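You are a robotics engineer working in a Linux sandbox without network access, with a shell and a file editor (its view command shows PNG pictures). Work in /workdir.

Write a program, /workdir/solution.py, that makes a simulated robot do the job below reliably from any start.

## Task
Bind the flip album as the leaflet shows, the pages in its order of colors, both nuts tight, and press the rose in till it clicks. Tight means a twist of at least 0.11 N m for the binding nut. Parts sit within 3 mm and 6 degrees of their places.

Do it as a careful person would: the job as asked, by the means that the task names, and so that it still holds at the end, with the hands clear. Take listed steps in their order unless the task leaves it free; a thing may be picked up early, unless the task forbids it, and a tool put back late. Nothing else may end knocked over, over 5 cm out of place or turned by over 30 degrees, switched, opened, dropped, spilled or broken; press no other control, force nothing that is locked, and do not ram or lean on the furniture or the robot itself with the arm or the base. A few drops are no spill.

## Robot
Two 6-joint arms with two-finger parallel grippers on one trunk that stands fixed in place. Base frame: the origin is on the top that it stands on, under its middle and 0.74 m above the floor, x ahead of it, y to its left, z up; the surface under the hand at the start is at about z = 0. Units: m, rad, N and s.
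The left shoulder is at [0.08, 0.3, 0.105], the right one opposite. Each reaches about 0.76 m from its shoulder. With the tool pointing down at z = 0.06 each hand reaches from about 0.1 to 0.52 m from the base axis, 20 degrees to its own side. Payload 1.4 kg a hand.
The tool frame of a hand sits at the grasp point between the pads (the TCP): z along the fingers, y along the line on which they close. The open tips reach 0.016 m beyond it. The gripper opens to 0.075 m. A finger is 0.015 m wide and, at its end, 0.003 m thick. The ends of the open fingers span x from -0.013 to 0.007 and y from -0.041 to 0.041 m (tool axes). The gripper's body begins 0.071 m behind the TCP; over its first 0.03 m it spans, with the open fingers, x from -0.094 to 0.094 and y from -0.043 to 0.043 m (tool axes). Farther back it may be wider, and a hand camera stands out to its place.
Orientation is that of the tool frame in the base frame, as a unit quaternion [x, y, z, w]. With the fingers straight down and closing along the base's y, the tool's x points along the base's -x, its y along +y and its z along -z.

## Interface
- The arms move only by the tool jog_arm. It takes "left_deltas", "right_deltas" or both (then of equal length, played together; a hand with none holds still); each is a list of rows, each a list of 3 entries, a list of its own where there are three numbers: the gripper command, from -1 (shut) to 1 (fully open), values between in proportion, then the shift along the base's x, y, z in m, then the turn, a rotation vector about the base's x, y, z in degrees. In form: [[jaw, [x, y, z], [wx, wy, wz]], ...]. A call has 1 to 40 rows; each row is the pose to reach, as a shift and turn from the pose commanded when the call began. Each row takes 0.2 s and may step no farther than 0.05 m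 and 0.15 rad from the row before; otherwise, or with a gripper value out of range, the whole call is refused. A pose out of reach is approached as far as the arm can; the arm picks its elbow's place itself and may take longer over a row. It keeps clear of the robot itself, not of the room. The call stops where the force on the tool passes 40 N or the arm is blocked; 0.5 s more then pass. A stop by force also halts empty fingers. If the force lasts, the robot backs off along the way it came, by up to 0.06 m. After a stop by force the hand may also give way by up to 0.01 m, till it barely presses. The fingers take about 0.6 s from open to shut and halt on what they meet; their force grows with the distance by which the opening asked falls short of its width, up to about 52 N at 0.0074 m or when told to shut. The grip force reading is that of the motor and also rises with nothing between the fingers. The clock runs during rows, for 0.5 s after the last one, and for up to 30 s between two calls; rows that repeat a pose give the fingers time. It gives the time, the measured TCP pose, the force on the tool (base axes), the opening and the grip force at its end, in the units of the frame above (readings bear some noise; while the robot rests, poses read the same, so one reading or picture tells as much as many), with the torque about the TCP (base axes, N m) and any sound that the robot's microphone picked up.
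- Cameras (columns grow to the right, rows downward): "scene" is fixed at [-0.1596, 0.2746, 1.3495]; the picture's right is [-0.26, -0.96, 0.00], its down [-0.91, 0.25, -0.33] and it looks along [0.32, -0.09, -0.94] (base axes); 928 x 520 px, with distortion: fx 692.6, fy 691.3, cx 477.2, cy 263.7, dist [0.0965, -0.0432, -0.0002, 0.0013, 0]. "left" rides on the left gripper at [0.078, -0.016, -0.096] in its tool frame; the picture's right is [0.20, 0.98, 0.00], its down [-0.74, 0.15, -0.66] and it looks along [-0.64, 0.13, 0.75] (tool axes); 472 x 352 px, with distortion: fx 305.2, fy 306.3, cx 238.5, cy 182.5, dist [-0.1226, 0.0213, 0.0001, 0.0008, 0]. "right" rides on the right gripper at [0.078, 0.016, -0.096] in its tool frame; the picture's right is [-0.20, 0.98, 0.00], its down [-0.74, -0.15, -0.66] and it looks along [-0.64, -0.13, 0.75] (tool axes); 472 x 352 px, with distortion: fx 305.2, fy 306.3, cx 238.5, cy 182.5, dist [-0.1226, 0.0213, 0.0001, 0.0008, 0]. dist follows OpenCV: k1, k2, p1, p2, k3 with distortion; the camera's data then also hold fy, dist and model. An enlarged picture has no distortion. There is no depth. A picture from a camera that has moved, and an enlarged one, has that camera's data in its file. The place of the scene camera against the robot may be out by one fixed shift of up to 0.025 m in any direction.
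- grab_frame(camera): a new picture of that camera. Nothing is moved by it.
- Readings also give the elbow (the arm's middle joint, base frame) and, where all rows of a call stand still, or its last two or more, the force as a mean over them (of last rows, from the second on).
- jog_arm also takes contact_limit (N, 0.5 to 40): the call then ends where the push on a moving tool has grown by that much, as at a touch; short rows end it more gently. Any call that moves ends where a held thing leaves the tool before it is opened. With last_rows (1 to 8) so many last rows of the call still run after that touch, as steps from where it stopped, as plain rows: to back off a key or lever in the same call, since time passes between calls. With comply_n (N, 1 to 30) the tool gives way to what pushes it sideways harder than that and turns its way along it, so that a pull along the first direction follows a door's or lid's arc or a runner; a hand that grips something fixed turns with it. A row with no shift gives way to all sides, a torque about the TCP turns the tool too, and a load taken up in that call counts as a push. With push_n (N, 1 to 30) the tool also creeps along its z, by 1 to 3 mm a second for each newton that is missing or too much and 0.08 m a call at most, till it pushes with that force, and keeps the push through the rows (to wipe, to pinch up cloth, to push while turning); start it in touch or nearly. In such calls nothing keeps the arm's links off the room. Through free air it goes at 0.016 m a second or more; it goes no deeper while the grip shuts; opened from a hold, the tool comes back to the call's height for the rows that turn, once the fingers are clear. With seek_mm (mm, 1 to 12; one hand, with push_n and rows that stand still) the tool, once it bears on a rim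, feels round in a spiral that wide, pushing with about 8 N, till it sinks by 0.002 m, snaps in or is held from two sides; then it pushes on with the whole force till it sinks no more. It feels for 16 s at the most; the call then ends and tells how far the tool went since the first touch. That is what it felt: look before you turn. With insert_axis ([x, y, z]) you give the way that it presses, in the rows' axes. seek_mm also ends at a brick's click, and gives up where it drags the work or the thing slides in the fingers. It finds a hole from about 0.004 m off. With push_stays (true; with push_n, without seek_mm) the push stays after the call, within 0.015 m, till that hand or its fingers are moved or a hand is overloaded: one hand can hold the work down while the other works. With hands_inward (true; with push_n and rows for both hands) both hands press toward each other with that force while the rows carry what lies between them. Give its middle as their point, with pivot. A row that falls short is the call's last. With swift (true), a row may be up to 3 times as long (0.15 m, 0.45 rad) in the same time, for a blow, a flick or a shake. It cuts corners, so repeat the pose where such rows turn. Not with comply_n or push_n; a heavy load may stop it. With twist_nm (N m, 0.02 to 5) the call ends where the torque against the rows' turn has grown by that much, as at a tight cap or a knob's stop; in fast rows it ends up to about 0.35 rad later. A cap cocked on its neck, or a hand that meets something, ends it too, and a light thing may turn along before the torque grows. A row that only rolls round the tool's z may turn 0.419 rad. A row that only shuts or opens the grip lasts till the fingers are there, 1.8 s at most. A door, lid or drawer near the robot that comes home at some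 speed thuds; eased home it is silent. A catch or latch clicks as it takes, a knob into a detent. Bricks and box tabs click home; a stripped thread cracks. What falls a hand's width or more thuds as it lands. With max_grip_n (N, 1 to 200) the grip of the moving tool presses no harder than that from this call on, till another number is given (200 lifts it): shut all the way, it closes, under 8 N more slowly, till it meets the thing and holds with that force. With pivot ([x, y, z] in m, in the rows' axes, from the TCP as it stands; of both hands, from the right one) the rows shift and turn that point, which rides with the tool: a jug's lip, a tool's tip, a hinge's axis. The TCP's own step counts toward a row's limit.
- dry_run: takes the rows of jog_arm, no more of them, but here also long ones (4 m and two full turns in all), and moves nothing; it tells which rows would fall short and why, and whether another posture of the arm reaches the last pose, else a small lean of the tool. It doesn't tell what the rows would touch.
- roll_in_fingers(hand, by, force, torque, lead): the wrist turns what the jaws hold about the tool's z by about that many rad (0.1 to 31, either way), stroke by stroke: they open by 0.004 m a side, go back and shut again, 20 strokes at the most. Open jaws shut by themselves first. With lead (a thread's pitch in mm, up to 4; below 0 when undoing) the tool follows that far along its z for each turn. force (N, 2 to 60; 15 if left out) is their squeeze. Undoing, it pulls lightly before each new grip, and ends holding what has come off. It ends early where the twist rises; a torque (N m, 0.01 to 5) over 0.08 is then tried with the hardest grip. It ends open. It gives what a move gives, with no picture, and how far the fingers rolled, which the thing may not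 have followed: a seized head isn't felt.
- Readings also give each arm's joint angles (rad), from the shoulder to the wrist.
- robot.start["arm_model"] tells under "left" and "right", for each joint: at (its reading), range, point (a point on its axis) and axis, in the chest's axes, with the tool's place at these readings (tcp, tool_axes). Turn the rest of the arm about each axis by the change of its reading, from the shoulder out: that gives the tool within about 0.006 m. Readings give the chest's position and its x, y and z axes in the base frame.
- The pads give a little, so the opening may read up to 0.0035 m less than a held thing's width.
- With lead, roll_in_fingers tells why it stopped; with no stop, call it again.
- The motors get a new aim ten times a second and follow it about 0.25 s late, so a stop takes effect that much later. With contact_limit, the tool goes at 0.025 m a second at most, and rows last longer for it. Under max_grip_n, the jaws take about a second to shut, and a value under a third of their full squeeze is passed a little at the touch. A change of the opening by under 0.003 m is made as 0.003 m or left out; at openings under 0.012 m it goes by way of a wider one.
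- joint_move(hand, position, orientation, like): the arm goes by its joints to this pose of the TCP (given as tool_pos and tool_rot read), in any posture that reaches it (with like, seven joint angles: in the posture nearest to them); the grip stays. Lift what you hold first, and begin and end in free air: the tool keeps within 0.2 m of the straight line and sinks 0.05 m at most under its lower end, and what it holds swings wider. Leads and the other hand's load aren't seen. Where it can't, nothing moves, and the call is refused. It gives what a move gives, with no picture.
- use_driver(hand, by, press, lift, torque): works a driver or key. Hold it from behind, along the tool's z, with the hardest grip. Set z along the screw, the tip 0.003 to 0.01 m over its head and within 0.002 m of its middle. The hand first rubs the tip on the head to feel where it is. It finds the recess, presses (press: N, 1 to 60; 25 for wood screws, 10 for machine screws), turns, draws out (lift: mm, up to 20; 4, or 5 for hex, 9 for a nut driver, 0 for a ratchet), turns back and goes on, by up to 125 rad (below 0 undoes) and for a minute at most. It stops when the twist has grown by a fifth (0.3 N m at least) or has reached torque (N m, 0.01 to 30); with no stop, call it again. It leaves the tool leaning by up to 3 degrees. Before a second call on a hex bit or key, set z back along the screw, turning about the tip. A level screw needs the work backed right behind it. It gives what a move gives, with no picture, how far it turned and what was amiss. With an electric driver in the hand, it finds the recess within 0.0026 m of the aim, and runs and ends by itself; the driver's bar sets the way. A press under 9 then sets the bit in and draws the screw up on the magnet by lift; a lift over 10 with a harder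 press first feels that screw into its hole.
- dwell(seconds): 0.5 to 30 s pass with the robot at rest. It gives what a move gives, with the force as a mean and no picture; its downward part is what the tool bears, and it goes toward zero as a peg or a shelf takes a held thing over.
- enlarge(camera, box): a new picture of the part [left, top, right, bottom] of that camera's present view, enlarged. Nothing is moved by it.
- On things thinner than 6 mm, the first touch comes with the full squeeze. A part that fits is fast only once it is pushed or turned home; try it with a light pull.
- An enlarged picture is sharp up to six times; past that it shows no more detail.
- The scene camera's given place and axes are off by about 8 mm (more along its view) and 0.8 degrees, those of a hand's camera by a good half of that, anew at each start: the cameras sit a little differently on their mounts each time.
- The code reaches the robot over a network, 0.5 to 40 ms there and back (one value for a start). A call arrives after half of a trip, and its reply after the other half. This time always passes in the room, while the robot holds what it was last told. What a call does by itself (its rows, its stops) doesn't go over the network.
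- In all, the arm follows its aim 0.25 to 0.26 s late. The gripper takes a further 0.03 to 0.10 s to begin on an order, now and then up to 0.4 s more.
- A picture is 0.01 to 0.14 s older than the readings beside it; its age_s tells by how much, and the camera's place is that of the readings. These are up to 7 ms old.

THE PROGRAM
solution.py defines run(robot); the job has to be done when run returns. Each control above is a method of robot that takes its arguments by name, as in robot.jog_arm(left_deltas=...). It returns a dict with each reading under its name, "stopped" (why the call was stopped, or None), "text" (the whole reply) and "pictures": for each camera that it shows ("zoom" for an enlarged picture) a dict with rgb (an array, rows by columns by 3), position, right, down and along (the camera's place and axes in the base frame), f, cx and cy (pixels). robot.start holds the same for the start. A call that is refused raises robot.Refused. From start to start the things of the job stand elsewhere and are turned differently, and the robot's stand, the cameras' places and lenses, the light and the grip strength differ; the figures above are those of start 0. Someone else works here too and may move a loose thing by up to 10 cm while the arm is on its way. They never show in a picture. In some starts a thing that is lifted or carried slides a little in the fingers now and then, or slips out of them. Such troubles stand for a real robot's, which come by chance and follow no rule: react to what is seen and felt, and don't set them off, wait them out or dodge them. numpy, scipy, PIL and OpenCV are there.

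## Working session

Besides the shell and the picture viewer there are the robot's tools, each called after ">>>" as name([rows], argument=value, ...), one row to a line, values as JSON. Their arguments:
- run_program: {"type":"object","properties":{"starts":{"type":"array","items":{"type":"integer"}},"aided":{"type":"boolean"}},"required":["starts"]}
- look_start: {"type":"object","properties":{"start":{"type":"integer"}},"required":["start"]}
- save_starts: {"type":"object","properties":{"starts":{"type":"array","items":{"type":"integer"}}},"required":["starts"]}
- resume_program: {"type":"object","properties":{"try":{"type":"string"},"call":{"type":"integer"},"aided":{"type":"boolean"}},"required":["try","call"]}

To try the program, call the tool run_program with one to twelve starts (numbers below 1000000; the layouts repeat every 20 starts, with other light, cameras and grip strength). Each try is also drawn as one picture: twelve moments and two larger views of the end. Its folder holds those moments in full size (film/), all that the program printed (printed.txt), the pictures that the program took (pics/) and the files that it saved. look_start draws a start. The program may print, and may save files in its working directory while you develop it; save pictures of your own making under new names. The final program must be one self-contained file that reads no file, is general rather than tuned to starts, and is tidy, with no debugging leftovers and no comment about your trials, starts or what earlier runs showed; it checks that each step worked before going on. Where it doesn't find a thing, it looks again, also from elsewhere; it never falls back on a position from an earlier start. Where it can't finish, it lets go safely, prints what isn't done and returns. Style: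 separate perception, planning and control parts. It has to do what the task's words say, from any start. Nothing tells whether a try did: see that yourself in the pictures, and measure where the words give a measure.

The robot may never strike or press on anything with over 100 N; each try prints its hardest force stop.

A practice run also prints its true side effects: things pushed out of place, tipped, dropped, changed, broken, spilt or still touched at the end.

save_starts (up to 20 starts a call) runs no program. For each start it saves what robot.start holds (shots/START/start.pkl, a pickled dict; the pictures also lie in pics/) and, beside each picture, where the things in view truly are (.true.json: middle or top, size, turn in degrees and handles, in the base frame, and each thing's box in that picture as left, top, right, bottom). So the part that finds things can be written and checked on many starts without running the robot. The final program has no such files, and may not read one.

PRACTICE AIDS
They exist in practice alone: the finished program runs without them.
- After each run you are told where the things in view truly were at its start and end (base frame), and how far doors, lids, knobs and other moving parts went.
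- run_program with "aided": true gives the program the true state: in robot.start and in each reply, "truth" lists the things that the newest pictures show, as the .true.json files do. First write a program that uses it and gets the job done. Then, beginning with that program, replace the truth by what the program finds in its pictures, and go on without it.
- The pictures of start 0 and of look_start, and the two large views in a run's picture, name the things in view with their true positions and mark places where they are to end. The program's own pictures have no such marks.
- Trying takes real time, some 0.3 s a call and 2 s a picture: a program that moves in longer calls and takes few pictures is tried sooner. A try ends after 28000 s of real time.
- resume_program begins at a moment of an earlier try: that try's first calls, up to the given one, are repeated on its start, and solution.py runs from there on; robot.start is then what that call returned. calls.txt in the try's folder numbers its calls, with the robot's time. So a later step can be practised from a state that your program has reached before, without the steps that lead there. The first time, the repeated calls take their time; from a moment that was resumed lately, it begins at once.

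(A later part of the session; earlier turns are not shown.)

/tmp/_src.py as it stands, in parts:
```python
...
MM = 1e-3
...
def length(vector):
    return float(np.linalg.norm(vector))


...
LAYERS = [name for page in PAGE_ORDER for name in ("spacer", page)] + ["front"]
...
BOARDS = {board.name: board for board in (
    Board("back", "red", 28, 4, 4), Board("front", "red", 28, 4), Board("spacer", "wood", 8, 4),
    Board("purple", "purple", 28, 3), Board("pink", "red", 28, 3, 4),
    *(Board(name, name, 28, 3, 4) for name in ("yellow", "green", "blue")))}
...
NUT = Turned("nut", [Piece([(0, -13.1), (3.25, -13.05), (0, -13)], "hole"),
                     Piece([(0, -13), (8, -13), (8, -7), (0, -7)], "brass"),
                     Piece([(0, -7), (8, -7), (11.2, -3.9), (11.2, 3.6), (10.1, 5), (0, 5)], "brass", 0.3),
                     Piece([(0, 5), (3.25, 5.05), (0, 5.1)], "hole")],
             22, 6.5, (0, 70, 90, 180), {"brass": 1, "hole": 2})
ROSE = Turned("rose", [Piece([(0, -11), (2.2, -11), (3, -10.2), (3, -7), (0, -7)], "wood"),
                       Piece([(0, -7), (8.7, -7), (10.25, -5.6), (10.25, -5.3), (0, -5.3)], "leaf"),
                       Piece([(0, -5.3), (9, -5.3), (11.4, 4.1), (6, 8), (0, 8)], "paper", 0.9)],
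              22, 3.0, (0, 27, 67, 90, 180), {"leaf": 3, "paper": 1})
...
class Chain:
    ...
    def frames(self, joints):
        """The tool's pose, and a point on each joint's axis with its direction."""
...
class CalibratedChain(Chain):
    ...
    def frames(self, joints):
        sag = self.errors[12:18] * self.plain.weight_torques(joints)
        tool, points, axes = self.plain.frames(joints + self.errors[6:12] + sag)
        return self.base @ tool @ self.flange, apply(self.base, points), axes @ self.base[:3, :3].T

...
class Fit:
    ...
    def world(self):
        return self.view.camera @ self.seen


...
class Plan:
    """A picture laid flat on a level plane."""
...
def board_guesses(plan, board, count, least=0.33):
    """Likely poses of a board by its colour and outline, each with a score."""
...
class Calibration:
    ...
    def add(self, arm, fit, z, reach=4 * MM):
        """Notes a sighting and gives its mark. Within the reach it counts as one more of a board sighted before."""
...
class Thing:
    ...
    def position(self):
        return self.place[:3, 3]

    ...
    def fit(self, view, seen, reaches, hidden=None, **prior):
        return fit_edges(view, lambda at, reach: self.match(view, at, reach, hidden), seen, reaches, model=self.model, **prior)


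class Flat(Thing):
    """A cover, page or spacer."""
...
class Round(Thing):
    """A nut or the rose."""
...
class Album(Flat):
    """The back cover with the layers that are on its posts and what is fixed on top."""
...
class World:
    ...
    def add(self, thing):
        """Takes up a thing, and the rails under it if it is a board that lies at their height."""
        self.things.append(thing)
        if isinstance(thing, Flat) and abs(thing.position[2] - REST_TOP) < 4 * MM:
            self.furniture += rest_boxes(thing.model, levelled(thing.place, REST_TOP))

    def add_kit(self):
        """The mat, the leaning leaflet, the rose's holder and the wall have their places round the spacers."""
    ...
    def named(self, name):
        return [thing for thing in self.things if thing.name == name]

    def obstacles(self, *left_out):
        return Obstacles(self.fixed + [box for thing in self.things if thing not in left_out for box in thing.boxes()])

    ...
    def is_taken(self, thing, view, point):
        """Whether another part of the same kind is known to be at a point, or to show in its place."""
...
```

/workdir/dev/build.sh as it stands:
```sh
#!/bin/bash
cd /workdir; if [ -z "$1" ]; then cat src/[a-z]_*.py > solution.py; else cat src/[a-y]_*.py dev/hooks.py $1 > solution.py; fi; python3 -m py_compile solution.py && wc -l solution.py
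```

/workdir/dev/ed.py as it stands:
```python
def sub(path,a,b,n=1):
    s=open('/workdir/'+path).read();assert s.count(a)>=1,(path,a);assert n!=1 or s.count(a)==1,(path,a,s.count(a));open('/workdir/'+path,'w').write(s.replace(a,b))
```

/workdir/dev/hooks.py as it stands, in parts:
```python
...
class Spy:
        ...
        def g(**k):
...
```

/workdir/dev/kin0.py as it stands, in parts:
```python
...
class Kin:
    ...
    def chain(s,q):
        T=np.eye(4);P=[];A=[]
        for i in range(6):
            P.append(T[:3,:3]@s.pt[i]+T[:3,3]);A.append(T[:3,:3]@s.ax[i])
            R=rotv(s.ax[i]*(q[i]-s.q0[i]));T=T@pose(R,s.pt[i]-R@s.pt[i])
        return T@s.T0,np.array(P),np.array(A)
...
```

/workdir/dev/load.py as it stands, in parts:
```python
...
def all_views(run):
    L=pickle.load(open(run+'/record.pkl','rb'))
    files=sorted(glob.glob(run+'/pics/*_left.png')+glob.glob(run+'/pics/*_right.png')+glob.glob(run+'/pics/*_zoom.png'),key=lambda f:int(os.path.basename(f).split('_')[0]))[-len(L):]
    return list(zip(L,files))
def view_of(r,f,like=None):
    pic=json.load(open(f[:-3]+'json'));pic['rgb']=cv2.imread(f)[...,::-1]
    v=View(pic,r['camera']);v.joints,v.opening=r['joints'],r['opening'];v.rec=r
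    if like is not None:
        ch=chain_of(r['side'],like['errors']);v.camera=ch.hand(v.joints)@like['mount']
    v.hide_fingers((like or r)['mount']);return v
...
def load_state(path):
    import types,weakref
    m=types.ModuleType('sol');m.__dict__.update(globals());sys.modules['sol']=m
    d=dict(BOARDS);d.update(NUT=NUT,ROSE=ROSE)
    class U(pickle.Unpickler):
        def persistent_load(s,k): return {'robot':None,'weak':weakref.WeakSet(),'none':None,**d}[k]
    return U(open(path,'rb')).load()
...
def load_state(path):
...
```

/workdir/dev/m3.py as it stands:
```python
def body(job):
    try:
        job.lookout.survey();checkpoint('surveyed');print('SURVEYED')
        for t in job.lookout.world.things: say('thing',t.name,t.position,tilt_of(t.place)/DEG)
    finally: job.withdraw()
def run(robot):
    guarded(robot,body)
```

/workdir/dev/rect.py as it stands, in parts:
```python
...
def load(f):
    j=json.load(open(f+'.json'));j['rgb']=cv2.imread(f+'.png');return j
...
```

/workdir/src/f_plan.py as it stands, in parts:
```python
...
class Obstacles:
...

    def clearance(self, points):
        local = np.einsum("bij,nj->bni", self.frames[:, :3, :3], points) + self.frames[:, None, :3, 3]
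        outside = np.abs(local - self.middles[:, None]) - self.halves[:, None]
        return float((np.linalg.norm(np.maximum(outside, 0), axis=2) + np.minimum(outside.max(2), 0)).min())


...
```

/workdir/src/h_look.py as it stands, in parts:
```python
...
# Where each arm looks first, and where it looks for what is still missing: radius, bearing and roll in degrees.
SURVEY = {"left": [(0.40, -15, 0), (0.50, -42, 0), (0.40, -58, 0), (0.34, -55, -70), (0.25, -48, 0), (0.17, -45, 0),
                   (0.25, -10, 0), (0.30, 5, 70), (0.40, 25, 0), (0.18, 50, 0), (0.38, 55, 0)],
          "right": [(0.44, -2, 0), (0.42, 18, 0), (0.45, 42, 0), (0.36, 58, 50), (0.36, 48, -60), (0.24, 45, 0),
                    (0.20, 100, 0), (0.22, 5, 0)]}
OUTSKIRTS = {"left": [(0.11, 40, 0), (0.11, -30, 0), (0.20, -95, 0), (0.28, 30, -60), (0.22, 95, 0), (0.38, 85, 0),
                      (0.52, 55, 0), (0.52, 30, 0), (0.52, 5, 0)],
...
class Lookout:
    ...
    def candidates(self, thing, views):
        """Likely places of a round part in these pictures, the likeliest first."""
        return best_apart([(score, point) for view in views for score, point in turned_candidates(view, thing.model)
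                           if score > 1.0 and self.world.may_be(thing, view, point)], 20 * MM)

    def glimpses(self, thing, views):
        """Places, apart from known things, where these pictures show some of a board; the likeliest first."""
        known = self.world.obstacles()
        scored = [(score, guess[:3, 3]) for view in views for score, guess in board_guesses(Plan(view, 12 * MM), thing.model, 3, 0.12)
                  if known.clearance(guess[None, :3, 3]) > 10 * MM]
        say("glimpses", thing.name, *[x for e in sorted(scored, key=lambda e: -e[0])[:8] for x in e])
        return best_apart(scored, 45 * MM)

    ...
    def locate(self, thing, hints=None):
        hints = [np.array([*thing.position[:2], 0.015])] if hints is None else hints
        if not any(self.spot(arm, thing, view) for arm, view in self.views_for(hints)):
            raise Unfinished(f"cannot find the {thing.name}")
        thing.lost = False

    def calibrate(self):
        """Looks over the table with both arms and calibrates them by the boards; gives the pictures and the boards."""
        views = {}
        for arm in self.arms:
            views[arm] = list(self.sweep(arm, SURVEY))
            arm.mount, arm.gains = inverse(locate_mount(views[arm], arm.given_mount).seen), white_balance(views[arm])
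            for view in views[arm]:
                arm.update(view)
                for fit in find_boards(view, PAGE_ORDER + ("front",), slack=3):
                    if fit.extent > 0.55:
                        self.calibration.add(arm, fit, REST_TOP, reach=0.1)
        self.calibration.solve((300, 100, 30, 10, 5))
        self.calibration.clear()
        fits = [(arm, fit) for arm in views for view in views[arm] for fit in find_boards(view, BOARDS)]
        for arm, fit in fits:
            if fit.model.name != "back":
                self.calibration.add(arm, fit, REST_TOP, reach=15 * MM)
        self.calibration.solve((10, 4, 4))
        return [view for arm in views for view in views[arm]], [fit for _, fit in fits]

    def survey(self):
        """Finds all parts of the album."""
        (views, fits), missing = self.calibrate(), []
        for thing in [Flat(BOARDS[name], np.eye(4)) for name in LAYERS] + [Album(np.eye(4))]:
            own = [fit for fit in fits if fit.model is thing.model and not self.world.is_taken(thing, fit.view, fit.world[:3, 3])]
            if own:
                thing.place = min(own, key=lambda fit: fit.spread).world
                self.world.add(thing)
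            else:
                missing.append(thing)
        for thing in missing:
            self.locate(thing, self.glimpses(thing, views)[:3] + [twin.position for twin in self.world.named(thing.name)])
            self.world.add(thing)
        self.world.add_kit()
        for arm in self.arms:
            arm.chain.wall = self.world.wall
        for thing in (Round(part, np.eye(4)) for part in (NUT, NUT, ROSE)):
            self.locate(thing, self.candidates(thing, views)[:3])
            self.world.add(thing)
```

```bash
cd /workdir; cp -r src bak/src_09; cat > /tmp/e.py <<'EOF'
exec(open('/workdir/dev/ed.py').read())
sub('src/f_plan.py','''    def clearance(self, points):
        local = np.einsum("bij,nj->bni", self.frames[:, :3, :3], points) + self.frames[:, None, :3, 3]
        outside = np.abs(local - self.middles[:, None]) - self.halves[:, None]
        return float((np.linalg.norm(np.maximum(outside, 0), axis=2) + np.minimum(outside.max(2), 0)).min())
''','''    def distances(self, points):
        local = np.einsum("bij,nj->bni", self.frames[:, :3, :3], points) + self.frames[:, None, :3, 3]
        outside = np.abs(local - self.middles[:, None]) - self.halves[:, None]
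        return (np.linalg.norm(np.maximum(outside, 0), axis=2) + np.minimum(outside.max(2), 0)).min(0)

    def clearance(self, points):
        return float(self.distances(points).min())
''')
sub('src/h_look.py','''        known = self.world.obstacles()
        scored = [(score, guess[:3, 3]) for view in views for score, guess in board_guesses(Plan(view, 12 * MM), thing.model, 3, 0.12)
                  if known.clearance(guess[None, :3, 3]) > 10 * MM]
''','''        known, scored = self.world.obstacles(), []
        for plan in (Plan(view, 12 * MM) for view in views):
            plan.known &= np.array([known.distances(row) > 6 * MM for row in plan.grid])
            scored += [(score, guess[:3, 3]) for score, guess in board_guesses(plan, thing.model, 3, 0.12)
                       if known.clearance(guess[None, :3, 3]) > 10 * MM]
''')
sub('src/h_look.py','''        (views, fits), missing = self.calibrate(), []
        for thing in [Flat(BOARDS[name], np.eye(4)) for name in LAYERS] + [Album(np.eye(4))]:
            own = [fit for fit in fits if fit.model is thing.model and not self.world.is_taken(thing, fit.view, fit.world[:3, 3])]
            if own:
                thing.place = min(own, key=lambda fit: fit.spread).world
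                self.world.add(thing)
            else:
                missing.append(thing)
        for thing in missing:
            self.locate(thing, self.glimpses(thing, views)[:3] + [twin.position for twin in self.world.named(thing.name)])
            self.world.add(thing)
        self.world.add_kit()
        for arm in self.arms:
            arm.chain.wall = self.world.wall
        for thing in (Round(part, np.eye(4)) for part in (NUT, NUT, ROSE)):
            self.locate(thing, self.candidates(thing, views)[:3])
            self.world.add(thing)
''','''        (views, fits), missing = self.calibrate(), []
        for thing in [Flat(BOARDS[name], np.eye(4)) for name in LAYERS] + [Album(np.eye(4))]:
            own = [fit for fit in fits if fit.model is thing.model and not self.world.is_taken(thing, fit.view, fit.world[:3, 3])]
            if own:
                thing.place = min(own, key=lambda fit: fit.spread).world
                self.world.add(thing)
            else:
                missing.append(thing)
        self.discover([thing for thing in missing if thing.name == "spacer"], views)
        self.world.add_kit()
        for arm in self.arms:
            arm.chain.wall = self.world.wall
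        self.discover([thing for thing in missing if thing.name != "spacer"] + [Round(part, np.eye(4)) for part in (NUT, NUT, ROSE)], views)
''')
sub('src/h_look.py','''    def calibrate(self):
''','''    def discover(self, things, views):
        """Finds things that are not yet known, starting where these pictures show something like them."""
        for thing in things:
            self.locate(thing, (self.candidates if isinstance(thing, Round) else self.glimpses)(thing, views)[:5])
            self.world.add(thing)

    def calibrate(self):
''')
EOF
python3 /tmp/e.py; cat > dev/t74.py <<'EOF'
exec(open('/workdir/dev/load.py').read())
def say(*a): pass
for run in sys.argv[1:]:
    L=all_views(run);job=load_state(max(glob.glob(run+'/state_*.pkl'),key=lambda p:int(p.split('_')[-1][:-4])))
    arms={a.side:a for a in job.arms}
    def V(r,f):
        a=arms[r['side']];v=view_of(r,f,dict(errors=a.chain.errors,mount=a.mount));v.image=v.rgb*a.gains;return v
    views=[V(r,f) for r,f in L if 'zoom' not in f][:19]
    W=job.lookout.world;allt=list(W.things)
    for name in ('back','spacer','front','pink'):
        t=W.named(name)[0];W.things=[x for x in allt if x is not t and not isinstance(x,Round)]
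        F=W.furniture;W.furniture=[b for b in F if length((b[0][:3,3]-t.position)[:2])>.003]
        t0=time.time();g=job.lookout.glimpses(t,views)
        print(run[-3:],name,t.position[:2],[int(length((p-t.position)[:2])*1e3) for p in g[:6]],round(time.time()-t0,1))
        W.things=allt;W.furniture=F
EOF
python3 dev/t74.py runs/075_start3{24,64,40,44,46,49,51,54,55,58}
```

```text
Still running in the background as job /tmp/bash_jobs.1000/c9582656def2 (pid 10386).
```

```bash
cat /tmp/bash_jobs.1000/c9582656def2/stdout /tmp/bash_jobs.1000/c9582656def2/stderr; top -bn1 | head -15
```

```text
top - 18:45:08 up 16:09,  0 users,  load average: 1.00, 0.96, 1.16
Tasks: 83 total, 2 running, 81 sleep, 0 d-sleep, 0 stopped, 0 zombie
%Cpu(s): 50.0 us,  2.4 sy,  0.0 ni, 47.6 id,  0.0 wa,  0.0 hi,  0.0 si,  0.0 st 
MiB Mem :   3984.7 total,   3304.0 free,    580.7 used,    358.9 buff/cache     
MiB Swap:      0.0 total,      0.0 free,      0.0 used.   3404.1 avail Mem 

  PID USER      PR  NI    VIRT    RES    SHR S  %CPU  %MEM     TIME+ COMMAND
10392 agent     20   0  623956 240032  49352 R  98.8   5.9   9:43.99 python3.13
 9301 root      20   0       0      0      0 I   4.9   0.0   1:07.48 kdamond.0
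    1 root      10 -10   66896  14368   9968 S   0.0   0.4   5:10.02 process_a+
    2 root      20   0       0      0      0 S   0.0   0.0   0:00.01 kthreadd
    3 root      20   0       0      0      0 S   0.0   0.0   0:00.00 pool_work+
    4 root       0 -20       0      0      0 I   0.0   0.0   0:00.00 kworker/R+
    5 root       0 -20       0      0      0 I   0.0   0.0   0:00.00 kworker/R+
    6 root       0 -20       0      0      0 I   0.0   0.0   0:00.00 kworker/R+
```

```bash
sleep 120; cat /tmp/bash_jobs.1000/c9582656def2/stdout /tmp/bash_jobs.1000/c9582656def2/stderr
```

```text
324 back [0.14 0.18] [449, 473, 50, 1, 591, 207] 15.9
324 spacer [0.43 0.26] [3, 595, 64, 67, 449, 351] 16.7
324 front [0.34 0.36] [5, 265, 350, 405, 62, 51] 17.5
324 pink [ 0.33 -0.01] [5, 635, 718, 774, 60, 66] 18.6
364 back [0.14 0.18] [1, 49, 458, 474, 517, 591] 19.1
364 spacer [0.43 0.26] [3, 63, 70, 606, 449, 628] 19.4
364 front [0.34 0.36] [5, 267, 349, 406, 63, 307] 15.8
364 pink [ 0.33 -0.01] [8, 637, 718, 777, 66, 66] 16.8
340 back [0.16 0.19] [3, 482, 66, 521, 132, 536] 17.2
340 spacer [0.43 0.23] [4, 570, 61, 70, 389, 399] 17.5
340 front [0.33 0.41] [6, 274, 341, 59, 59, 188] 16.5
340 pink [0.34 0.04] [4, 644, 62, 69, 710, 658] 17.6
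344 back [0.14 0.18] [48, 460, 478, 591, 2, 285] 14.8
344 spacer [0.43 0.26] [2, 64, 67, 601, 448, 121] 18.6
344 front [0.34 0.36] [5, 266, 350, 65, 405, 51] 12.7
344 pink [ 0.33 -0.01] [7, 636, 719, 58, 776, 66] 13.3
346 back [0.17 0.2 ] [3, 74, 441, 492, 455, 568] 17.0
346 spacer [0.44 0.26] [3, 63, 68, 587, 347, 458] 16.0
346 front [0.34 0.35] [4, 266, 347, 406, 61, 372] 13.1
346 pink [ 0.34 -0.02] [7, 636, 717, 777, 58, 63] 17.6
349 back [0.26 0.22] [0, 447, 77, 75, 483, 47] 18.1
349 spacer [0.43 0.27] [3, 63, 581, 70, 399, 270] 16.9
349 front [0.34 0.41] [9, 279, 357, 56, 418, 168] 16.4
349 pink [0.34 0.04] [3, 649, 726, 68, 63, 199] 17.4
351 back [0.18 0.19] [2, 442, 458, 64, 568, 446] 15.7
351 spacer [0.45 0.25] [3, 63, 70, 439, 491, 365] 12.7
351 front [0.36 0.35] [5, 270, 355, 411, 76, 52] 15.9
351 pink [ 0.34 -0.02] [4, 640, 724, 782, 68, 63] 17.0
354 back [0.13 0.13] [15, 425, 66, 460, 62, 549] 13.9
354 spacer [0.43 0.06] [6, 734, 59, 72, 692, 526] 15.5
354 front [0.34 0.25] [4, 266, 344, 400, 66, 393] 16.2
354 pink [ 0.33 -0.12] [3, 637, 714, 771, 61, 78] 16.5
355 back [0.22 0.13] [0, 421, 593, 63, 452, 61] 18.1
355 spacer [0.39 0.21] [3, 649, 68, 63, 313, 434] 16.3
355 front [0.29 0.31] [3, 271, 414, 349, 79, 553] 10.4
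355 pink [ 0.3  -0.06] [4, 641, 785, 719, 70, 200] 13.1
358 back [0.2  0.06] [3, 484, 634, 674, 74, 66] 17.5
358 spacer [0.39 0.07] [4, 70, 64, 572, 756, 277] 16.5
358 front [0.3 0.3] [4, 269, 337, 415, 62, 69] 16.0
358 pink [ 0.29 -0.07] [4, 640, 706, 786, 73, 68] 17.1
```

```bash
cd /workdir; cat > /tmp/e.py <<'EOF'
exec(open('/workdir/dev/ed.py').read())
sub('src/h_look.py','''            plan.known &= np.array([known.distances(row) > 6 * MM for row in plan.grid])
''','''            plan.known[plan.known] = known.distances(plan.grid[plan.known]) > 6 * MM
''')
sub('src/f_plan.py','''        local = np.einsum("bij,nj->bni", self.frames[:, :3, :3], points) + self.frames[:, None, :3, 3]
''','''        local = points @ self.frames[:, :3, :3].transpose(0, 2, 1) + self.frames[:, None, :3, 3]
''')
sub('src/h_look.py','''(0.25, -48, 0), (0.17, -45, 0),
                   (0.25, -10, 0), (0.30, 5, 70), (0.40, 25, 0), (0.18, 50, 0), (0.38, 55, 0)],
          "right": [(0.44, -2, 0), (0.42, 18, 0), (0.45, 42, 0), (0.36, 58, 50), (0.36, 48, -60), (0.24, 45, 0),
                    (0.20, 100, 0), (0.22, 5, 0)]}
''','''(0.25, -48, 0), (0.14, -68, 0),
                   (0.17, -45, 0), (0.25, -10, 0), (0.30, 5, 70), (0.46, 12, 0), (0.40, 30, 0), (0.18, 50, 0), (0.38, 55, 0)],
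          "right": [(0.44, -2, 0), (0.42, 18, 0), (0.45, 42, 0), (0.36, 58, 50), (0.36, 48, -60), (0.24, 45, 0),
                    (0.20, 100, 0), (0.14, 75, 0), (0.14, 30, 0), (0.22, 5, 0)]}
''')
EOF
python3 /tmp/e.py; dev/build.sh dev/m3.py
```

```text
2793 solution.py
```

>>> run_program(starts=[324,364,344,354,358,214], aided=true)

```text
start 324: the program ran to its end; ended at 193 s after 142 calls; force stops 0; side effects: none; picture: runs/076_start324/film.png
truly, at the start (base frame, m): back cover middle [0.142, 0.178, 0.03], turned 19.0 degrees; spacer strip middle [0.439, 0.256, 0.017], turned -1.0 degrees; album page middle [0.339, -0.017, 0.019], turned -91.0 degrees; spacer strip middle [0.439, 0.213, 0.017], turned -1.0 degrees; album page middle [0.261, 0.355, 0.019], turned -91.0 degrees; spacer strip middle [0.438, 0.17, 0.017], turned -1.0 degrees; album page middle [0.425, -0.019, 0.019], turned -91.0 degrees; spacer strip middle [0.437, 0.127, 0.017], turned -1.0 degrees; album page middle [0.433, 0.351, 0.019], turned -91.0 degrees; spacer strip middle [0.436, 0.084, 0.017], turned -1.0 degrees; album page middle [0.253, -0.015, 0.017], turned -91.0 degrees; front cover middle [0.347, 0.357, 0.017], turned -91.0 degrees; paper rose middle [0.359, 0.364, 0.029], turned 99.0 degrees; page rest middle [0.347, 0.357, 0.011], turned -91.0 degrees; spacer rest middle [0.438, 0.17, 0.011], turned -91.0 degrees; project board middle [0.478, 0.169, 0.003], turned -91.0 degrees
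truly, at the end (base frame, m): back cover middle [0.142, 0.178, 0.03], turned 19.0 degrees; spacer strip middle [0.439, 0.256, 0.017], turned -1.0 degrees; album page middle [0.339, -0.017, 0.019], turned -91.0 degrees; spacer strip middle [0.439, 0.213, 0.017], turned -1.0 degrees; album page middle [0.261, 0.355, 0.019], turned -91.0 degrees; spacer strip middle [0.438, 0.17, 0.017], turned -1.0 degrees; album page middle [0.425, -0.019, 0.019], turned -91.0 degrees; spacer strip middle [0.437, 0.127, 0.017], turned -1.0 degrees; album page middle [0.433, 0.351, 0.019], turned -91.0 degrees; spacer strip middle [0.436, 0.084, 0.017], turned -1.0 degrees; album page middle [0.253, -0.015, 0.017], turned -91.0 degrees; front cover middle [0.347, 0.357, 0.017], turned -91.0 degrees; paper rose middle [0.359, 0.364, 0.029], turned 99.0 degrees; page rest middle [0.347, 0.357, 0.011], turned -91.0 degrees; spacer rest middle [0.438, 0.17, 0.011], turned -91.0 degrees; project board middle [0.478, 0.169, 0.003], turned -91.0 degrees
SURVEYED

start 364: the program ran to its end; ended at 168 s after 122 calls; force stops 0; side effects: none; picture: runs/076_start364/film.png
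truly, at the start (base frame, m): back cover middle [0.142, 0.178, 0.03], turned 19.0 degrees; spacer strip middle [0.439, 0.256, 0.017], turned -1.0 degrees; album page middle [0.339, -0.017, 0.019], turned -91.0 degrees; spacer strip middle [0.439, 0.213, 0.017], turned -1.0 degrees; album page middle [0.261, 0.355, 0.019], turned -91.0 degrees; spacer strip middle [0.438, 0.17, 0.017], turned -1.0 degrees; album page middle [0.425, -0.019, 0.019], turned -91.0 degrees; spacer strip middle [0.437, 0.127, 0.017], turned -1.0 degrees; album page middle [0.433, 0.351, 0.019], turned -91.0 degrees; spacer strip middle [0.436, 0.084, 0.017], turned -1.0 degrees; album page middle [0.253, -0.015, 0.017], turned -91.0 degrees; front cover middle [0.347, 0.357, 0.017], turned -91.0 degrees; binding nut middle [0.105, -0.169, 0.009], turned 59.0 degrees; binding nut middle [0.285, -0.121, 0.015], turned 119.0 degrees; paper rose middle [0.359, 0.364, 0.029], turned 99.0 degrees; page rest middle [0.347, 0.357, 0.011], turned -91.0 degrees
truly, at the end (base frame, m): back cover middle [0.142, 0.178, 0.03], turned 19.0 degrees; spacer strip middle [0.439, 0.256, 0.017], turned -1.0 degrees; album page middle [0.339, -0.017, 0.019], turned -91.0 degrees; spacer strip middle [0.439, 0.213, 0.017], turned -1.0 degrees; album page middle [0.261, 0.355, 0.019], turned -91.0 degrees; spacer strip middle [0.438, 0.17, 0.017], turned -1.0 degrees; album page middle [0.425, -0.019, 0.019], turned -91.0 degrees; spacer strip middle [0.437, 0.127, 0.017], turned -1.0 degrees; album page middle [0.433, 0.351, 0.019], turned -91.0 degrees; spacer strip middle [0.436, 0.084, 0.017], turned -1.0 degrees; album page middle [0.253, -0.015, 0.017], turned -91.0 degrees; front cover middle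 [0.347, 0.357, 0.017], turned -91.0 degrees; binding nut middle [0.105, -0.169, 0.009], turned 59.0 degrees; binding nut middle [0.285, -0.121, 0.015], turned 119.0 degrees; paper rose middle [0.359, 0.364, 0.029], turned 99.0 degrees; page rest middle [0.347, 0.357, 0.011], turned -91.0 degrees
SURVEYED

start 344: the program ran to its end; ended at 162 s after 121 calls; force stops 0; side effects: none; picture: runs/076_start344/film.png
truly, at the start (base frame, m): back cover middle [0.142, 0.178, 0.03], turned 19.0 degrees; spacer strip middle [0.439, 0.256, 0.017], turned -1.0 degrees; album page middle [0.339, -0.017, 0.019], turned -91.0 degrees; spacer strip middle [0.439, 0.213, 0.017], turned -1.0 degrees; album page middle [0.261, 0.355, 0.019], turned -91.0 degrees; spacer strip middle [0.438, 0.17, 0.017], turned -1.0 degrees; album page middle [0.425, -0.019, 0.019], turned -91.0 degrees; spacer strip middle [0.437, 0.127, 0.017], turned -1.0 degrees; album page middle [0.433, 0.351, 0.019], turned -91.0 degrees; spacer strip middle [0.436, 0.084, 0.017], turned -1.0 degrees; album page middle [0.253, -0.015, 0.017], turned -91.0 degrees; front cover middle [0.347, 0.357, 0.017], turned -91.0 degrees; binding nut middle [0.105, -0.169, 0.009], turned 59.0 degrees; binding nut middle [0.285, -0.121, 0.015], turned 119.0 degrees; paper rose middle [0.359, 0.364, 0.029], turned 99.0 degrees; page rest middle [0.347, 0.357, 0.011], turned -91.0 degrees
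truly, at the end (base frame, m): back cover middle [0.142, 0.178, 0.03], turned 19.0 degrees; spacer strip middle [0.439, 0.256, 0.017], turned -1.0 degrees; album page middle [0.339, -0.017, 0.019], turned -91.0 degrees; spacer strip middle [0.439, 0.213, 0.017], turned -1.0 degrees; album page middle [0.261, 0.355, 0.019], turned -91.0 degrees; spacer strip middle [0.438, 0.17, 0.017], turned -1.0 degrees; album page middle [0.425, -0.019, 0.019], turned -91.0 degrees; spacer strip middle [0.437, 0.127, 0.017], turned -1.0 degrees; album page middle [0.433, 0.351, 0.019], turned -91.0 degrees; spacer strip middle [0.436, 0.084, 0.017], turned -1.0 degrees; album page middle [0.253, -0.015, 0.017], turned -91.0 degrees; front cover middle [0.347, 0.357, 0.017], turned -91.0 degrees; binding nut middle [0.105, -0.169, 0.009], turned 59.0 degrees; binding nut middle [0.285, -0.121, 0.015], turned 119.0 degrees; paper rose middle [0.359, 0.364, 0.029], turned 99.0 degrees; page rest middle [0.347, 0.357, 0.011], turned -91.0 degrees
SURVEYED

start 354: the program ran to its end; ended at 146 s after 112 calls; force stops 0; side effects: none; picture: runs/076_start354/film.png
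truly, at the start (base frame, m): back cover middle [0.134, 0.131, 0.027], turned 106.0 degrees; spacer strip middle [0.435, 0.156, 0.017], turned 0.0 degrees; album page middle [0.34, -0.119, 0.019], turned -90.0 degrees; spacer strip middle [0.435, 0.113, 0.017], turned 0.0 degrees; album page middle [0.254, 0.251, 0.019], turned -90.0 degrees; spacer strip middle [0.435, 0.07, 0.017], turned 0.0 degrees; album page middle [0.426, -0.119, 0.019], turned -90.0 degrees; spacer strip middle [0.435, 0.027, 0.017], turned 0.0 degrees; album page middle [0.426, 0.251, 0.019], turned -90.0 degrees; spacer strip middle [0.435, -0.016, 0.017], turned 0.0 degrees; album page middle [0.254, -0.119, 0.017], turned -90.0 degrees; front cover middle [0.34, 0.255, 0.017], turned -90.0 degrees; binding nut middle [0.182, -0.182, 0.009], turned -157.0 degrees; binding nut middle [0.515, -0.34, 0.011], turned -168.0 degrees; paper rose middle [0.336, 0.399, 0.016], turned -123.0 degrees; page rest middle [0.34, 0.255, 0.011], turned -90.0 degrees
truly, at the end (base frame, m): back cover middle [0.134, 0.131, 0.027], turned 106.0 degrees; spacer strip middle [0.435, 0.156, 0.017], turned 0.0 degrees; album page middle [0.34, -0.119, 0.019], turned -90.0 degrees; spacer strip middle [0.435, 0.113, 0.017], turned 0.0 degrees; album page middle [0.254, 0.251, 0.019], turned -90.0 degrees; spacer strip middle [0.435, 0.07, 0.017], turned 0.0 degrees; album page middle [0.426, -0.119, 0.019], turned -90.0 degrees; spacer strip middle [0.435, 0.027, 0.017], turned 0.0 degrees; album page middle [0.426, 0.251, 0.019], turned -90.0 degrees; spacer strip middle [0.435, -0.016, 0.017], turned 0.0 degrees; album page middle [0.254, -0.119, 0.017], turned -90.0 degrees; front cover middle [0.34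, 0.255, 0.017], turned -90.0 degrees; binding nut middle [0.182, -0.182, 0.009], turned -157.0 degrees; binding nut middle [0.515, -0.34, 0.011], turned -168.0 degrees; paper rose middle [0.336, 0.399, 0.016], turned -123.0 degrees; page rest middle [0.34, 0.255, 0.011], turned -90.0 degrees
SURVEYED

start 358: the program ran to its end; ended at 201 s after 176 calls; force stops 0; side effects: none; picture: runs/076_start358/film.png
truly, at the start (base frame, m): back cover middle [0.193, 0.064, 0.033], turned -11.0 degrees; spacer strip middle [0.385, 0.206, 0.017], turned 0.0 degrees; album page middle [0.29, -0.069, 0.019], turned -90.0 degrees; spacer strip middle [0.385, 0.163, 0.017], turned 0.0 degrees; album page middle [0.204, 0.301, 0.019], turned -90.0 degrees; spacer strip middle [0.385, 0.12, 0.017], turned 0.0 degrees; album page middle [0.376, -0.069, 0.019], turned -90.0 degrees; spacer strip middle [0.385, 0.077, 0.017], turned 0.0 degrees; album page middle [0.376, 0.301, 0.019], turned -90.0 degrees; spacer strip middle [0.385, 0.034, 0.017], turned 0.0 degrees; album page middle [0.204, -0.069, 0.017], turned -90.0 degrees; front cover middle [0.29, 0.305, 0.017], turned -90.0 degrees; binding nut middle [0.088, -0.106, 0.009], turned -121.0 degrees; binding nut middle [0.402, -0.269, 0.015], turned -54.0 degrees; page rest middle [0.29, 0.305, 0.011], turned -90.0 degrees; spacer rest middle [0.385, 0.12, 0.011], turned -90.0 degrees
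truly, at the end (base frame, m): back cover middle [0.193, 0.064, 0.033], turned -11.0 degrees; spacer strip middle [0.385, 0.206, 0.017], turned 0.0 degrees; album page middle [0.29, -0.069, 0.019], turned -90.0 degrees; spacer strip middle [0.385, 0.163, 0.017], turned 0.0 degrees; album page middle [0.204, 0.301, 0.019], turned -90.0 degrees; spacer strip middle [0.385, 0.12, 0.017], turned 0.0 degrees; album page middle [0.376, -0.069, 0.019], turned -90.0 degrees; spacer strip middle [0.385, 0.077, 0.017], turned 0.0 degrees; album page middle [0.376, 0.301, 0.019], turned -90.0 degrees; spacer strip middle [0.385, 0.034, 0.017], turned 0.0 degrees; album page middle [0.204, -0.069, 0.017], turned -90.0 degrees; front cover middle [0.29, 0.305, 0.017], turned -90.0 degrees; binding nut middle [0.088, -0.106, 0.009], turned -121.0 degrees; binding nut middle [0.402, -0.269, 0.015], turned -54.0 degrees; paper rose middle [0.144, 0.35, 0.016], turned 129.0 degrees; page rest middle [0.29, 0.305, 0.011], turned -90.0 degrees
SURVEYED

start 214: the program ran to its end; ended at 147 s after 116 calls; force stops 0; side effects: none; picture: runs/076_start214/film.png
truly, at the start (base frame, m): back cover middle [0.134, 0.131, 0.027], turned 106.0 degrees; spacer strip middle [0.435, 0.156, 0.017], turned 0.0 degrees; album page middle [0.34, -0.119, 0.019], turned -90.0 degrees; spacer strip middle [0.435, 0.113, 0.017], turned 0.0 degrees; album page middle [0.254, 0.251, 0.019], turned -90.0 degrees; spacer strip middle [0.435, 0.07, 0.017], turned 0.0 degrees; album page middle [0.426, -0.119, 0.019], turned -90.0 degrees; spacer strip middle [0.435, 0.027, 0.017], turned 0.0 degrees; album page middle [0.426, 0.251, 0.019], turned -90.0 degrees;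 spacer strip middle [0.435, -0.016, 0.017], turned 0.0 degrees; album page middle [0.254, -0.119, 0.017], turned -90.0 degrees; front cover middle [0.34, 0.255, 0.017], turned -90.0 degrees; binding nut middle [0.182, -0.182, 0.009], turned -157.0 degrees; binding nut middle [0.515, -0.34, 0.011], turned -168.0 degrees; paper rose middle [0.336, 0.399, 0.016], turned -123.0 degrees; page rest middle [0.34, 0.255, 0.011], turned -90.0 degrees
truly, at the end (base frame, m): back cover middle [0.134, 0.131, 0.027], turned 106.0 degrees; spacer strip middle [0.435, 0.156, 0.017], turned 0.0 degrees; album page middle [0.34, -0.119, 0.019], turned -90.0 degrees; spacer strip middle [0.435, 0.113, 0.017], turned 0.0 degrees; album page middle [0.254, 0.251, 0.019], turned -90.0 degrees; spacer strip middle [0.435, 0.07, 0.017], turned 0.0 degrees; album page middle [0.426, -0.119, 0.019], turned -90.0 degrees; spacer strip middle [0.435, 0.027, 0.017], turned 0.0 degrees; album page middle [0.426, 0.251, 0.019], turned -90.0 degrees; spacer strip middle [0.435, -0.016, 0.017], turned 0.0 degrees; album page middle [0.254, -0.119, 0.017], turned -90.0 degrees; front cover middle [0.34, 0.255, 0.017], turned -90.0 degrees; binding nut middle [0.182, -0.182, 0.009], turned -157.0 degrees; binding nut middle [0.515, -0.34, 0.011], turned -168.0 degrees; paper rose middle [0.336, 0.399, 0.016], turned -123.0 degrees; page rest middle [0.34, 0.255, 0.011], turned -90.0 degrees
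SURVEYED
```

```bash
cd /workdir; for s in 324 364 344 354 358 214; do echo == $s; grep -v "^c[0-9]* *thing" runs/076_start$s/log.txt | cut -c1-200 | tail -22; grep "thing \(nut\|rose\|back\)" runs/076_start$s/log.txt; done; python3 dev/t73.py runs/076_start358 "(0.144,0.35,0.016)"
```

```text
== 324
c91 glimpses yellow 0.6531 [0.2518 0.3631 0.009] 0.6004 [0.2536 0.3655 0.009] 0.4784 [0.2543 0.3621 0.009] 0.2723 [0.2518 0.4291 0.009] 0.2321 [0.2518 0.2971 0.009] 0.2209 [0.2536 0.4335 0.009] 0.2079
c103 spotted yellow [0.252 0.3621 0.0152] [0.5 -0.8 -90.6]
c103 glimpses back 0.7427 [0.1357 0.1821 0.008] 0.3663 [0.3287 0.5976 0.008] 0.3578 [0.1664 0.1401 0.008] 0.3559 [0.3255 0.5942 0.008] 0.3554 [0.1396 0.1761 0.008] 0.3379 [0.2487 0.6396 0.008] 0.3231 
c116 spotted back [0.1366 0.1796 0.0034] [-0.8 -2.6 19.6]
c124 close nut 0.9853 49 0.8001 [0.1031 -0.1666 0.012] 0.05068 -1.054
c128 close nut 0.8778 47 0.8452 [0.285 -0.1156 0.0158] 1.145 2.68
c134 close rose 0.879 42 0.6645 [0.3514 0.3704 0.0266] 28.35 15.87
c134 == checkpoint surveyed
c134 thing back [0.1366 0.1796 0.0034] 2.738
c134 thing nut [0.1028 -0.167 0.0131] 0
c134 thing nut [0.2864 -0.1148 0.0131] 0
c134 thing rose [0.3497 0.3697 0.0297] 28.35
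== 364
c91 glimpses back 0.7549 [0.1366 0.1826 0.008] 0.389 [0.1389 0.1775 0.008] 0.3747 [0.1591 0.1362 0.008] 0.3477 [0.3286 0.5939 0.008] 0.333 [0.3264 0.5975 0.008] 0.3312 [0.2464 0.6415 0.008] 0.3172 [0.
c98 spotted back [0.1364 0.1805 0.0038] [0.8 -2.3 19.7]
c106 close nut 0.9853 49 0.8517 [0.1026 -0.1676 0.0138] 0.2073 0.7019
c110 close nut 0.9207 50 0.8589 [0.2836 -0.1163 0.0189] 0.5928 5.775
c116 close rose 0.8725 41 0.7363 [0.3518 0.3714 0.0269] 28.02 16.22
c116 == checkpoint surveyed
c116 thing back [0.1364 0.1805 0.0038] 2.418
c116 thing nut [0.1028 -0.1673 0.0131] 0
c116 thing nut [0.2835 -0.1163 0.0191] 0
c116 thing rose [0.3503 0.3708 0.0297] 28.02
== 344
c91 glimpses back 0.7306 [0.1359 0.183 0.008] 0.3618 [0.3284 0.593 0.008] 0.3428 [0.3282 0.5984 0.008] 0.3415 [0.2482 0.6424 0.008] 0.3409 [0.165 0.1403 0.008] 0.3263 [0.1879 0.233 0.008] 0.3194 [0.3 
c98 spotted back [0.1366 0.1805 0.0034] [0.7 -2.2 19.6]
c106 close nut 0.9853 49 0.8395 [0.1032 -0.1673 0.0143] 0.2361 1.159
c110 close nut 0.9222 51 0.8326 [0.2844 -0.1167 0.0184] 0.857 5.261
c116 close rose 0.8578 40 0.6858 [0.3513 0.371 0.0279] 28.83 17.22
c116 == checkpoint surveyed
c116 thing back [0.1366 0.1805 0.0034] 2.272
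c116 thing nut [0.1035 -0.1669 0.0131] 0
c116 thing nut [0.284 -0.1169 0.0191] 0
c116 thing rose [0.3503 0.3706 0.0297] 28.83
== 354
c97 close nut 0.9655 53 0.855 [0.1723 -0.1842 0.0132] 1.042 0.01693
c101 close nut 0.875 66 0.8433 [0.5021 -0.3553 0.0119] 89.67 0.6573
c107 close rose 0.9783 64 0.6537 [0.3392 0.3937 0.0159] 24.54 4.941
c107 == checkpoint surveyed
c107 thing back [0.1291 0.129 0.0013] 0.9953
c107 thing nut [0.1723 -0.1842 0.0131] 0
c107 thing nut [0.5026 -0.3554 0.0112] 89.67
c107 thing rose [0.3387 0.3934 0.0169] 24.54
== 358
c108 close rose 0.3292 26 0.2772 [0.4631 0.2041 -0.0035] 67.52 -15.03
c114 close rose 0.4236 22 0.2924 [0.2997 0.3587 -0.0008] 28.99 -11.51
c115 close rose 0.3651 25 0.2265 [0.2981 0.2979 0.0004] 25.03 -10.53
c119 close rose 0.3571 14 0.4597 [0.4589 0.0683 -0.0063] 31.81 -16.86
c120 close rose 0.2625 12 0.06165 [0.3599 -0.0737 0.037] 90.18 25.61
c124 close rose 0.2036 13 0.2158 [0.4544 0.1543 0.0086] 68.07 -2.865
c125 close rose 0.249 32 0.3073 [0.4537 0.2007 0.0107] 86.31 -0.3697
c129 close rose 0.3557 29 0.2862 [0.4647 0.2019 -0.0055] 66.67 -17.14
c133 close rose 0.2611 16 0.2738 [0.4528 0.1231 -0.0028] 29.16 -13.43
c134 close rose 0.2188 21 0.2724 [0.453 0.2137 -0.0008] 30.32 -11.4
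c138 close rose 0.2589 18 0.08141 [0.448 0.1058 0.0094] 27.39 -1.367
c142 close rose 0.1266 7 0.2796 [0.4462 0.112 -0.0005] 23.53 -11.5
c146 close rose 0.3586 28 0.2726 [0.4596 0.2001 -0.005] 63.73 -16.66
c150 close rose 0.219 14 0.3527 [0.3395 0.1991 0.0136] 26.13 2.779
c151 close rose 0.2181 13 0.4904 [0.3516 0.1437 -0.0229] 17.35 -34.02
c155 close rose 0.2692 32 0.2912 [0.45 0.157 0.0098] 88.97 -1.499
c156 close rose 0.3251 21 0.2003 [0.34 0.1165 0.0076] 27.35 -3.168
c160 close rose 0.2412 21 0.2798 [0.469 0.0635 -0.0077] 88.6 -18.99
c164 close rose 0.3253 17 0.2856 [0.4616 0.0682 -0.0071] 22.76 -18.05
c165 close rose 0.3056 11 0.1027 [0.4463 0.0346 0.0124] 26.54 1.539
c171 close rose 0.9161 49 0.6986 [0.1515 0.3513 0.0158] 3.944 4.654
c171 == checkpoint surveyed
c171 thing back [0.1976 0.062 0.0083] 0.4804
c171 thing nut [0.4031 -0.2721 0.0191] 0
c171 thing nut [0.0904 -0.1033 0.0131] 0
c171 thing rose [0.1515 0.3505 0.017] 0
== 214
c97 close nut 0.9655 52 0.822 [0.172 -0.1832 0.0125] 0.8371 -0.6547
c101 close nut 0.875 66 0.843 [0.5013 -0.3551 0.012] 89.69 0.7857
c107 close rose 0.3545 22 0.116 [0.3343 0.293 0.0114] 69.02 -0.1236
c108 close rose 0.8625 53 0.6996 [0.3388 0.3933 0.0162] 24.47 5.266
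c108 == checkpoint surveyed
c108 thing back [0.1287 0.1285 0.0017] 0.7009
c108 thing nut [0.1717 -0.1834 0.0131] 0
c108 thing nut [0.5018 -0.3553 0.0112] 89.69
c108 thing rose [0.3384 0.3931 0.0169] 24.47
35 0.3482577019031464 [(0.64, array([0.2 , 0.36, 0.01])), (0.49, array([0.23, 0.36, 0.01])), (0.36, array([0.21, 0.29, 0.01])), (0.33, array([0.23, 0.26, 0.01]))]
46 0.2195343645397042 [(0.72, array([0.21, 0.35, 0.01])), (0.5, array([0.24, 0.36, 0.01])), (0.17, array([0.34, 0.33, 0.01]))]
63 0.5606860349677532 [(0.44, array([0.44, 0.08, 0.01])), (0.41, array([0.44, 0.12, 0.01])), (0.4, array([0.44, 0.03, 0.01])), (0.38, array([0.42, 0.08, 0.01]))]
```

```bash
cd /workdir; cat dev/m1.py; dev/build.sh dev/m1.py
```

```text
def body(job):
    try: job.do();print('DONE');say('DONE')
    finally:
        try:
            if job.work and job.work.album.fittings: say('final',nut_truth(job.work.arm.robot))
        finally: job.withdraw()
def run(robot):
    guarded(robot,body)
2794 solution.py
```

>>> run_program(starts=[214,324], aided=true)

```text
start 214: the program ran to its end; ended at 1413 s after 1141 calls; force stops 0; side effects: none; picture: runs/077_start214/film.png
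truly, at the start (base frame, m): back cover middle [0.134, 0.131, 0.027], turned 106.0 degrees; spacer strip middle [0.435, 0.156, 0.017], turned 0.0 degrees; album page middle [0.34, -0.119, 0.019], turned -90.0 degrees; spacer strip middle [0.435, 0.113, 0.017], turned 0.0 degrees; album page middle [0.254, 0.251, 0.019], turned -90.0 degrees; spacer strip middle [0.435, 0.07, 0.017], turned 0.0 degrees; album page middle [0.426, -0.119, 0.019], turned -90.0 degrees; spacer strip middle [0.435, 0.027, 0.017], turned 0.0 degrees; album page middle [0.426, 0.251, 0.019], turned -90.0 degrees; spacer strip middle [0.435, -0.016, 0.017], turned 0.0 degrees; album page middle [0.254, -0.119, 0.017], turned -90.0 degrees; front cover middle [0.34, 0.255, 0.017], turned -90.0 degrees; binding nut middle [0.182, -0.182, 0.009], turned -157.0 degrees; binding nut middle [0.515, -0.34, 0.011], turned -168.0 degrees; paper rose middle [0.336, 0.399, 0.016], turned -123.0 degrees; page rest middle [0.34, 0.255, 0.011], turned -90.0 degrees
truly, at the end (base frame, m): back cover middle [0.272, 0.062, 0.033], turned -148.0 degrees; spacer strip middle [0.282, 0.045, 0.012], turned -148.0 degrees; album page middle [0.268, 0.06, 0.017], turned -148.0 degrees; spacer strip middle [0.282, 0.045, 0.019], turned -148.0 degrees; album page middle [0.269, 0.059, 0.024], turned -148.0 degrees; spacer strip middle [0.283, 0.044, 0.026], turned -148.0 degrees; album page middle [0.269, 0.06, 0.031], turned -149.0 degrees; spacer strip middle [0.283, 0.044, 0.033], turned -148.0 degrees; album page middle [0.269, 0.059, 0.038], turned -149.0 degrees; spacer strip middle [0.283, 0.045, 0.04], turned -149.0 degrees; album page middle [0.269, 0.059, 0.043], turned -148.0 degrees; front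 cover middle [0.272, 0.062, 0.047], turned -148.0 degrees; binding nut middle [0.321, 0.068, 0.058], turned 66.0 degrees; binding nut middle [0.244, 0.021, 0.058], turned 51.0 degrees; paper rose middle [0.233, 0.049, 0.055], turned 89.0 degrees; page rest middle [0.34, 0.255, 0.011], turned -90.0 degrees
DONE

start 324: the program ran to its end; ended at 1276 s after 1002 calls; force stops 0; side effects: none; picture: runs/077_start324/film.png
truly, at the start (base frame, m): back cover middle [0.142, 0.178, 0.03], turned 19.0 degrees; spacer strip middle [0.439, 0.256, 0.017], turned -1.0 degrees; album page middle [0.339, -0.017, 0.019], turned -91.0 degrees; spacer strip middle [0.439, 0.213, 0.017], turned -1.0 degrees; album page middle [0.261, 0.355, 0.019], turned -91.0 degrees; spacer strip middle [0.438, 0.17, 0.017], turned -1.0 degrees; album page middle [0.425, -0.019, 0.019], turned -91.0 degrees; spacer strip middle [0.437, 0.127, 0.017], turned -1.0 degrees; album page middle [0.433, 0.351, 0.019], turned -91.0 degrees; spacer strip middle [0.436, 0.084, 0.017], turned -1.0 degrees; album page middle [0.253, -0.015, 0.017], turned -91.0 degrees; front cover middle [0.347, 0.357, 0.017], turned -91.0 degrees; paper rose middle [0.359, 0.364, 0.029], turned 99.0 degrees; page rest middle [0.347, 0.357, 0.011], turned -91.0 degrees; spacer rest middle [0.438, 0.17, 0.011], turned -91.0 degrees; project board middle [0.478, 0.169, 0.003], turned -91.0 degrees
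truly, at the end (base frame, m): back cover middle [0.284, 0.164, 0.033], turned -137.0 degrees; spacer strip middle [0.298, 0.149, 0.012], turned -137.0 degrees; album page middle [0.281, 0.161, 0.017], turned -137.0 degrees; album page middle [0.281, 0.161, 0.024], turned -138.0 degrees; spacer strip middle [0.298, 0.149, 0.026], turned -137.0 degrees; album page middle [0.281, 0.162, 0.031], turned -138.0 degrees; spacer strip middle [0.298, 0.149, 0.033], turned -138.0 degrees; album page middle [0.281, 0.162, 0.038], turned -138.0 degrees; spacer strip middle [0.298, 0.15, 0.04], turned -138.0 degrees; album page middle [0.282, 0.162, 0.043], turned -138.0 degrees; front cover middle [0.285, 0.164, 0.047], turned -138.0 degrees; binding nut middle [0.331, 0.18, 0.058], turned 11.0 degrees; binding nut middle [0.264, 0.119, 0.058], turned -60.0 degrees; paper rose middle [0.248, 0.145, 0.055], turned -9.0 degrees; page rest middle [0.347, 0.357, 0.011], turned -91.0 degrees; spacer rest middle [0.438, 0.167, 0.011], turned -91.0 degrees
DONE
```

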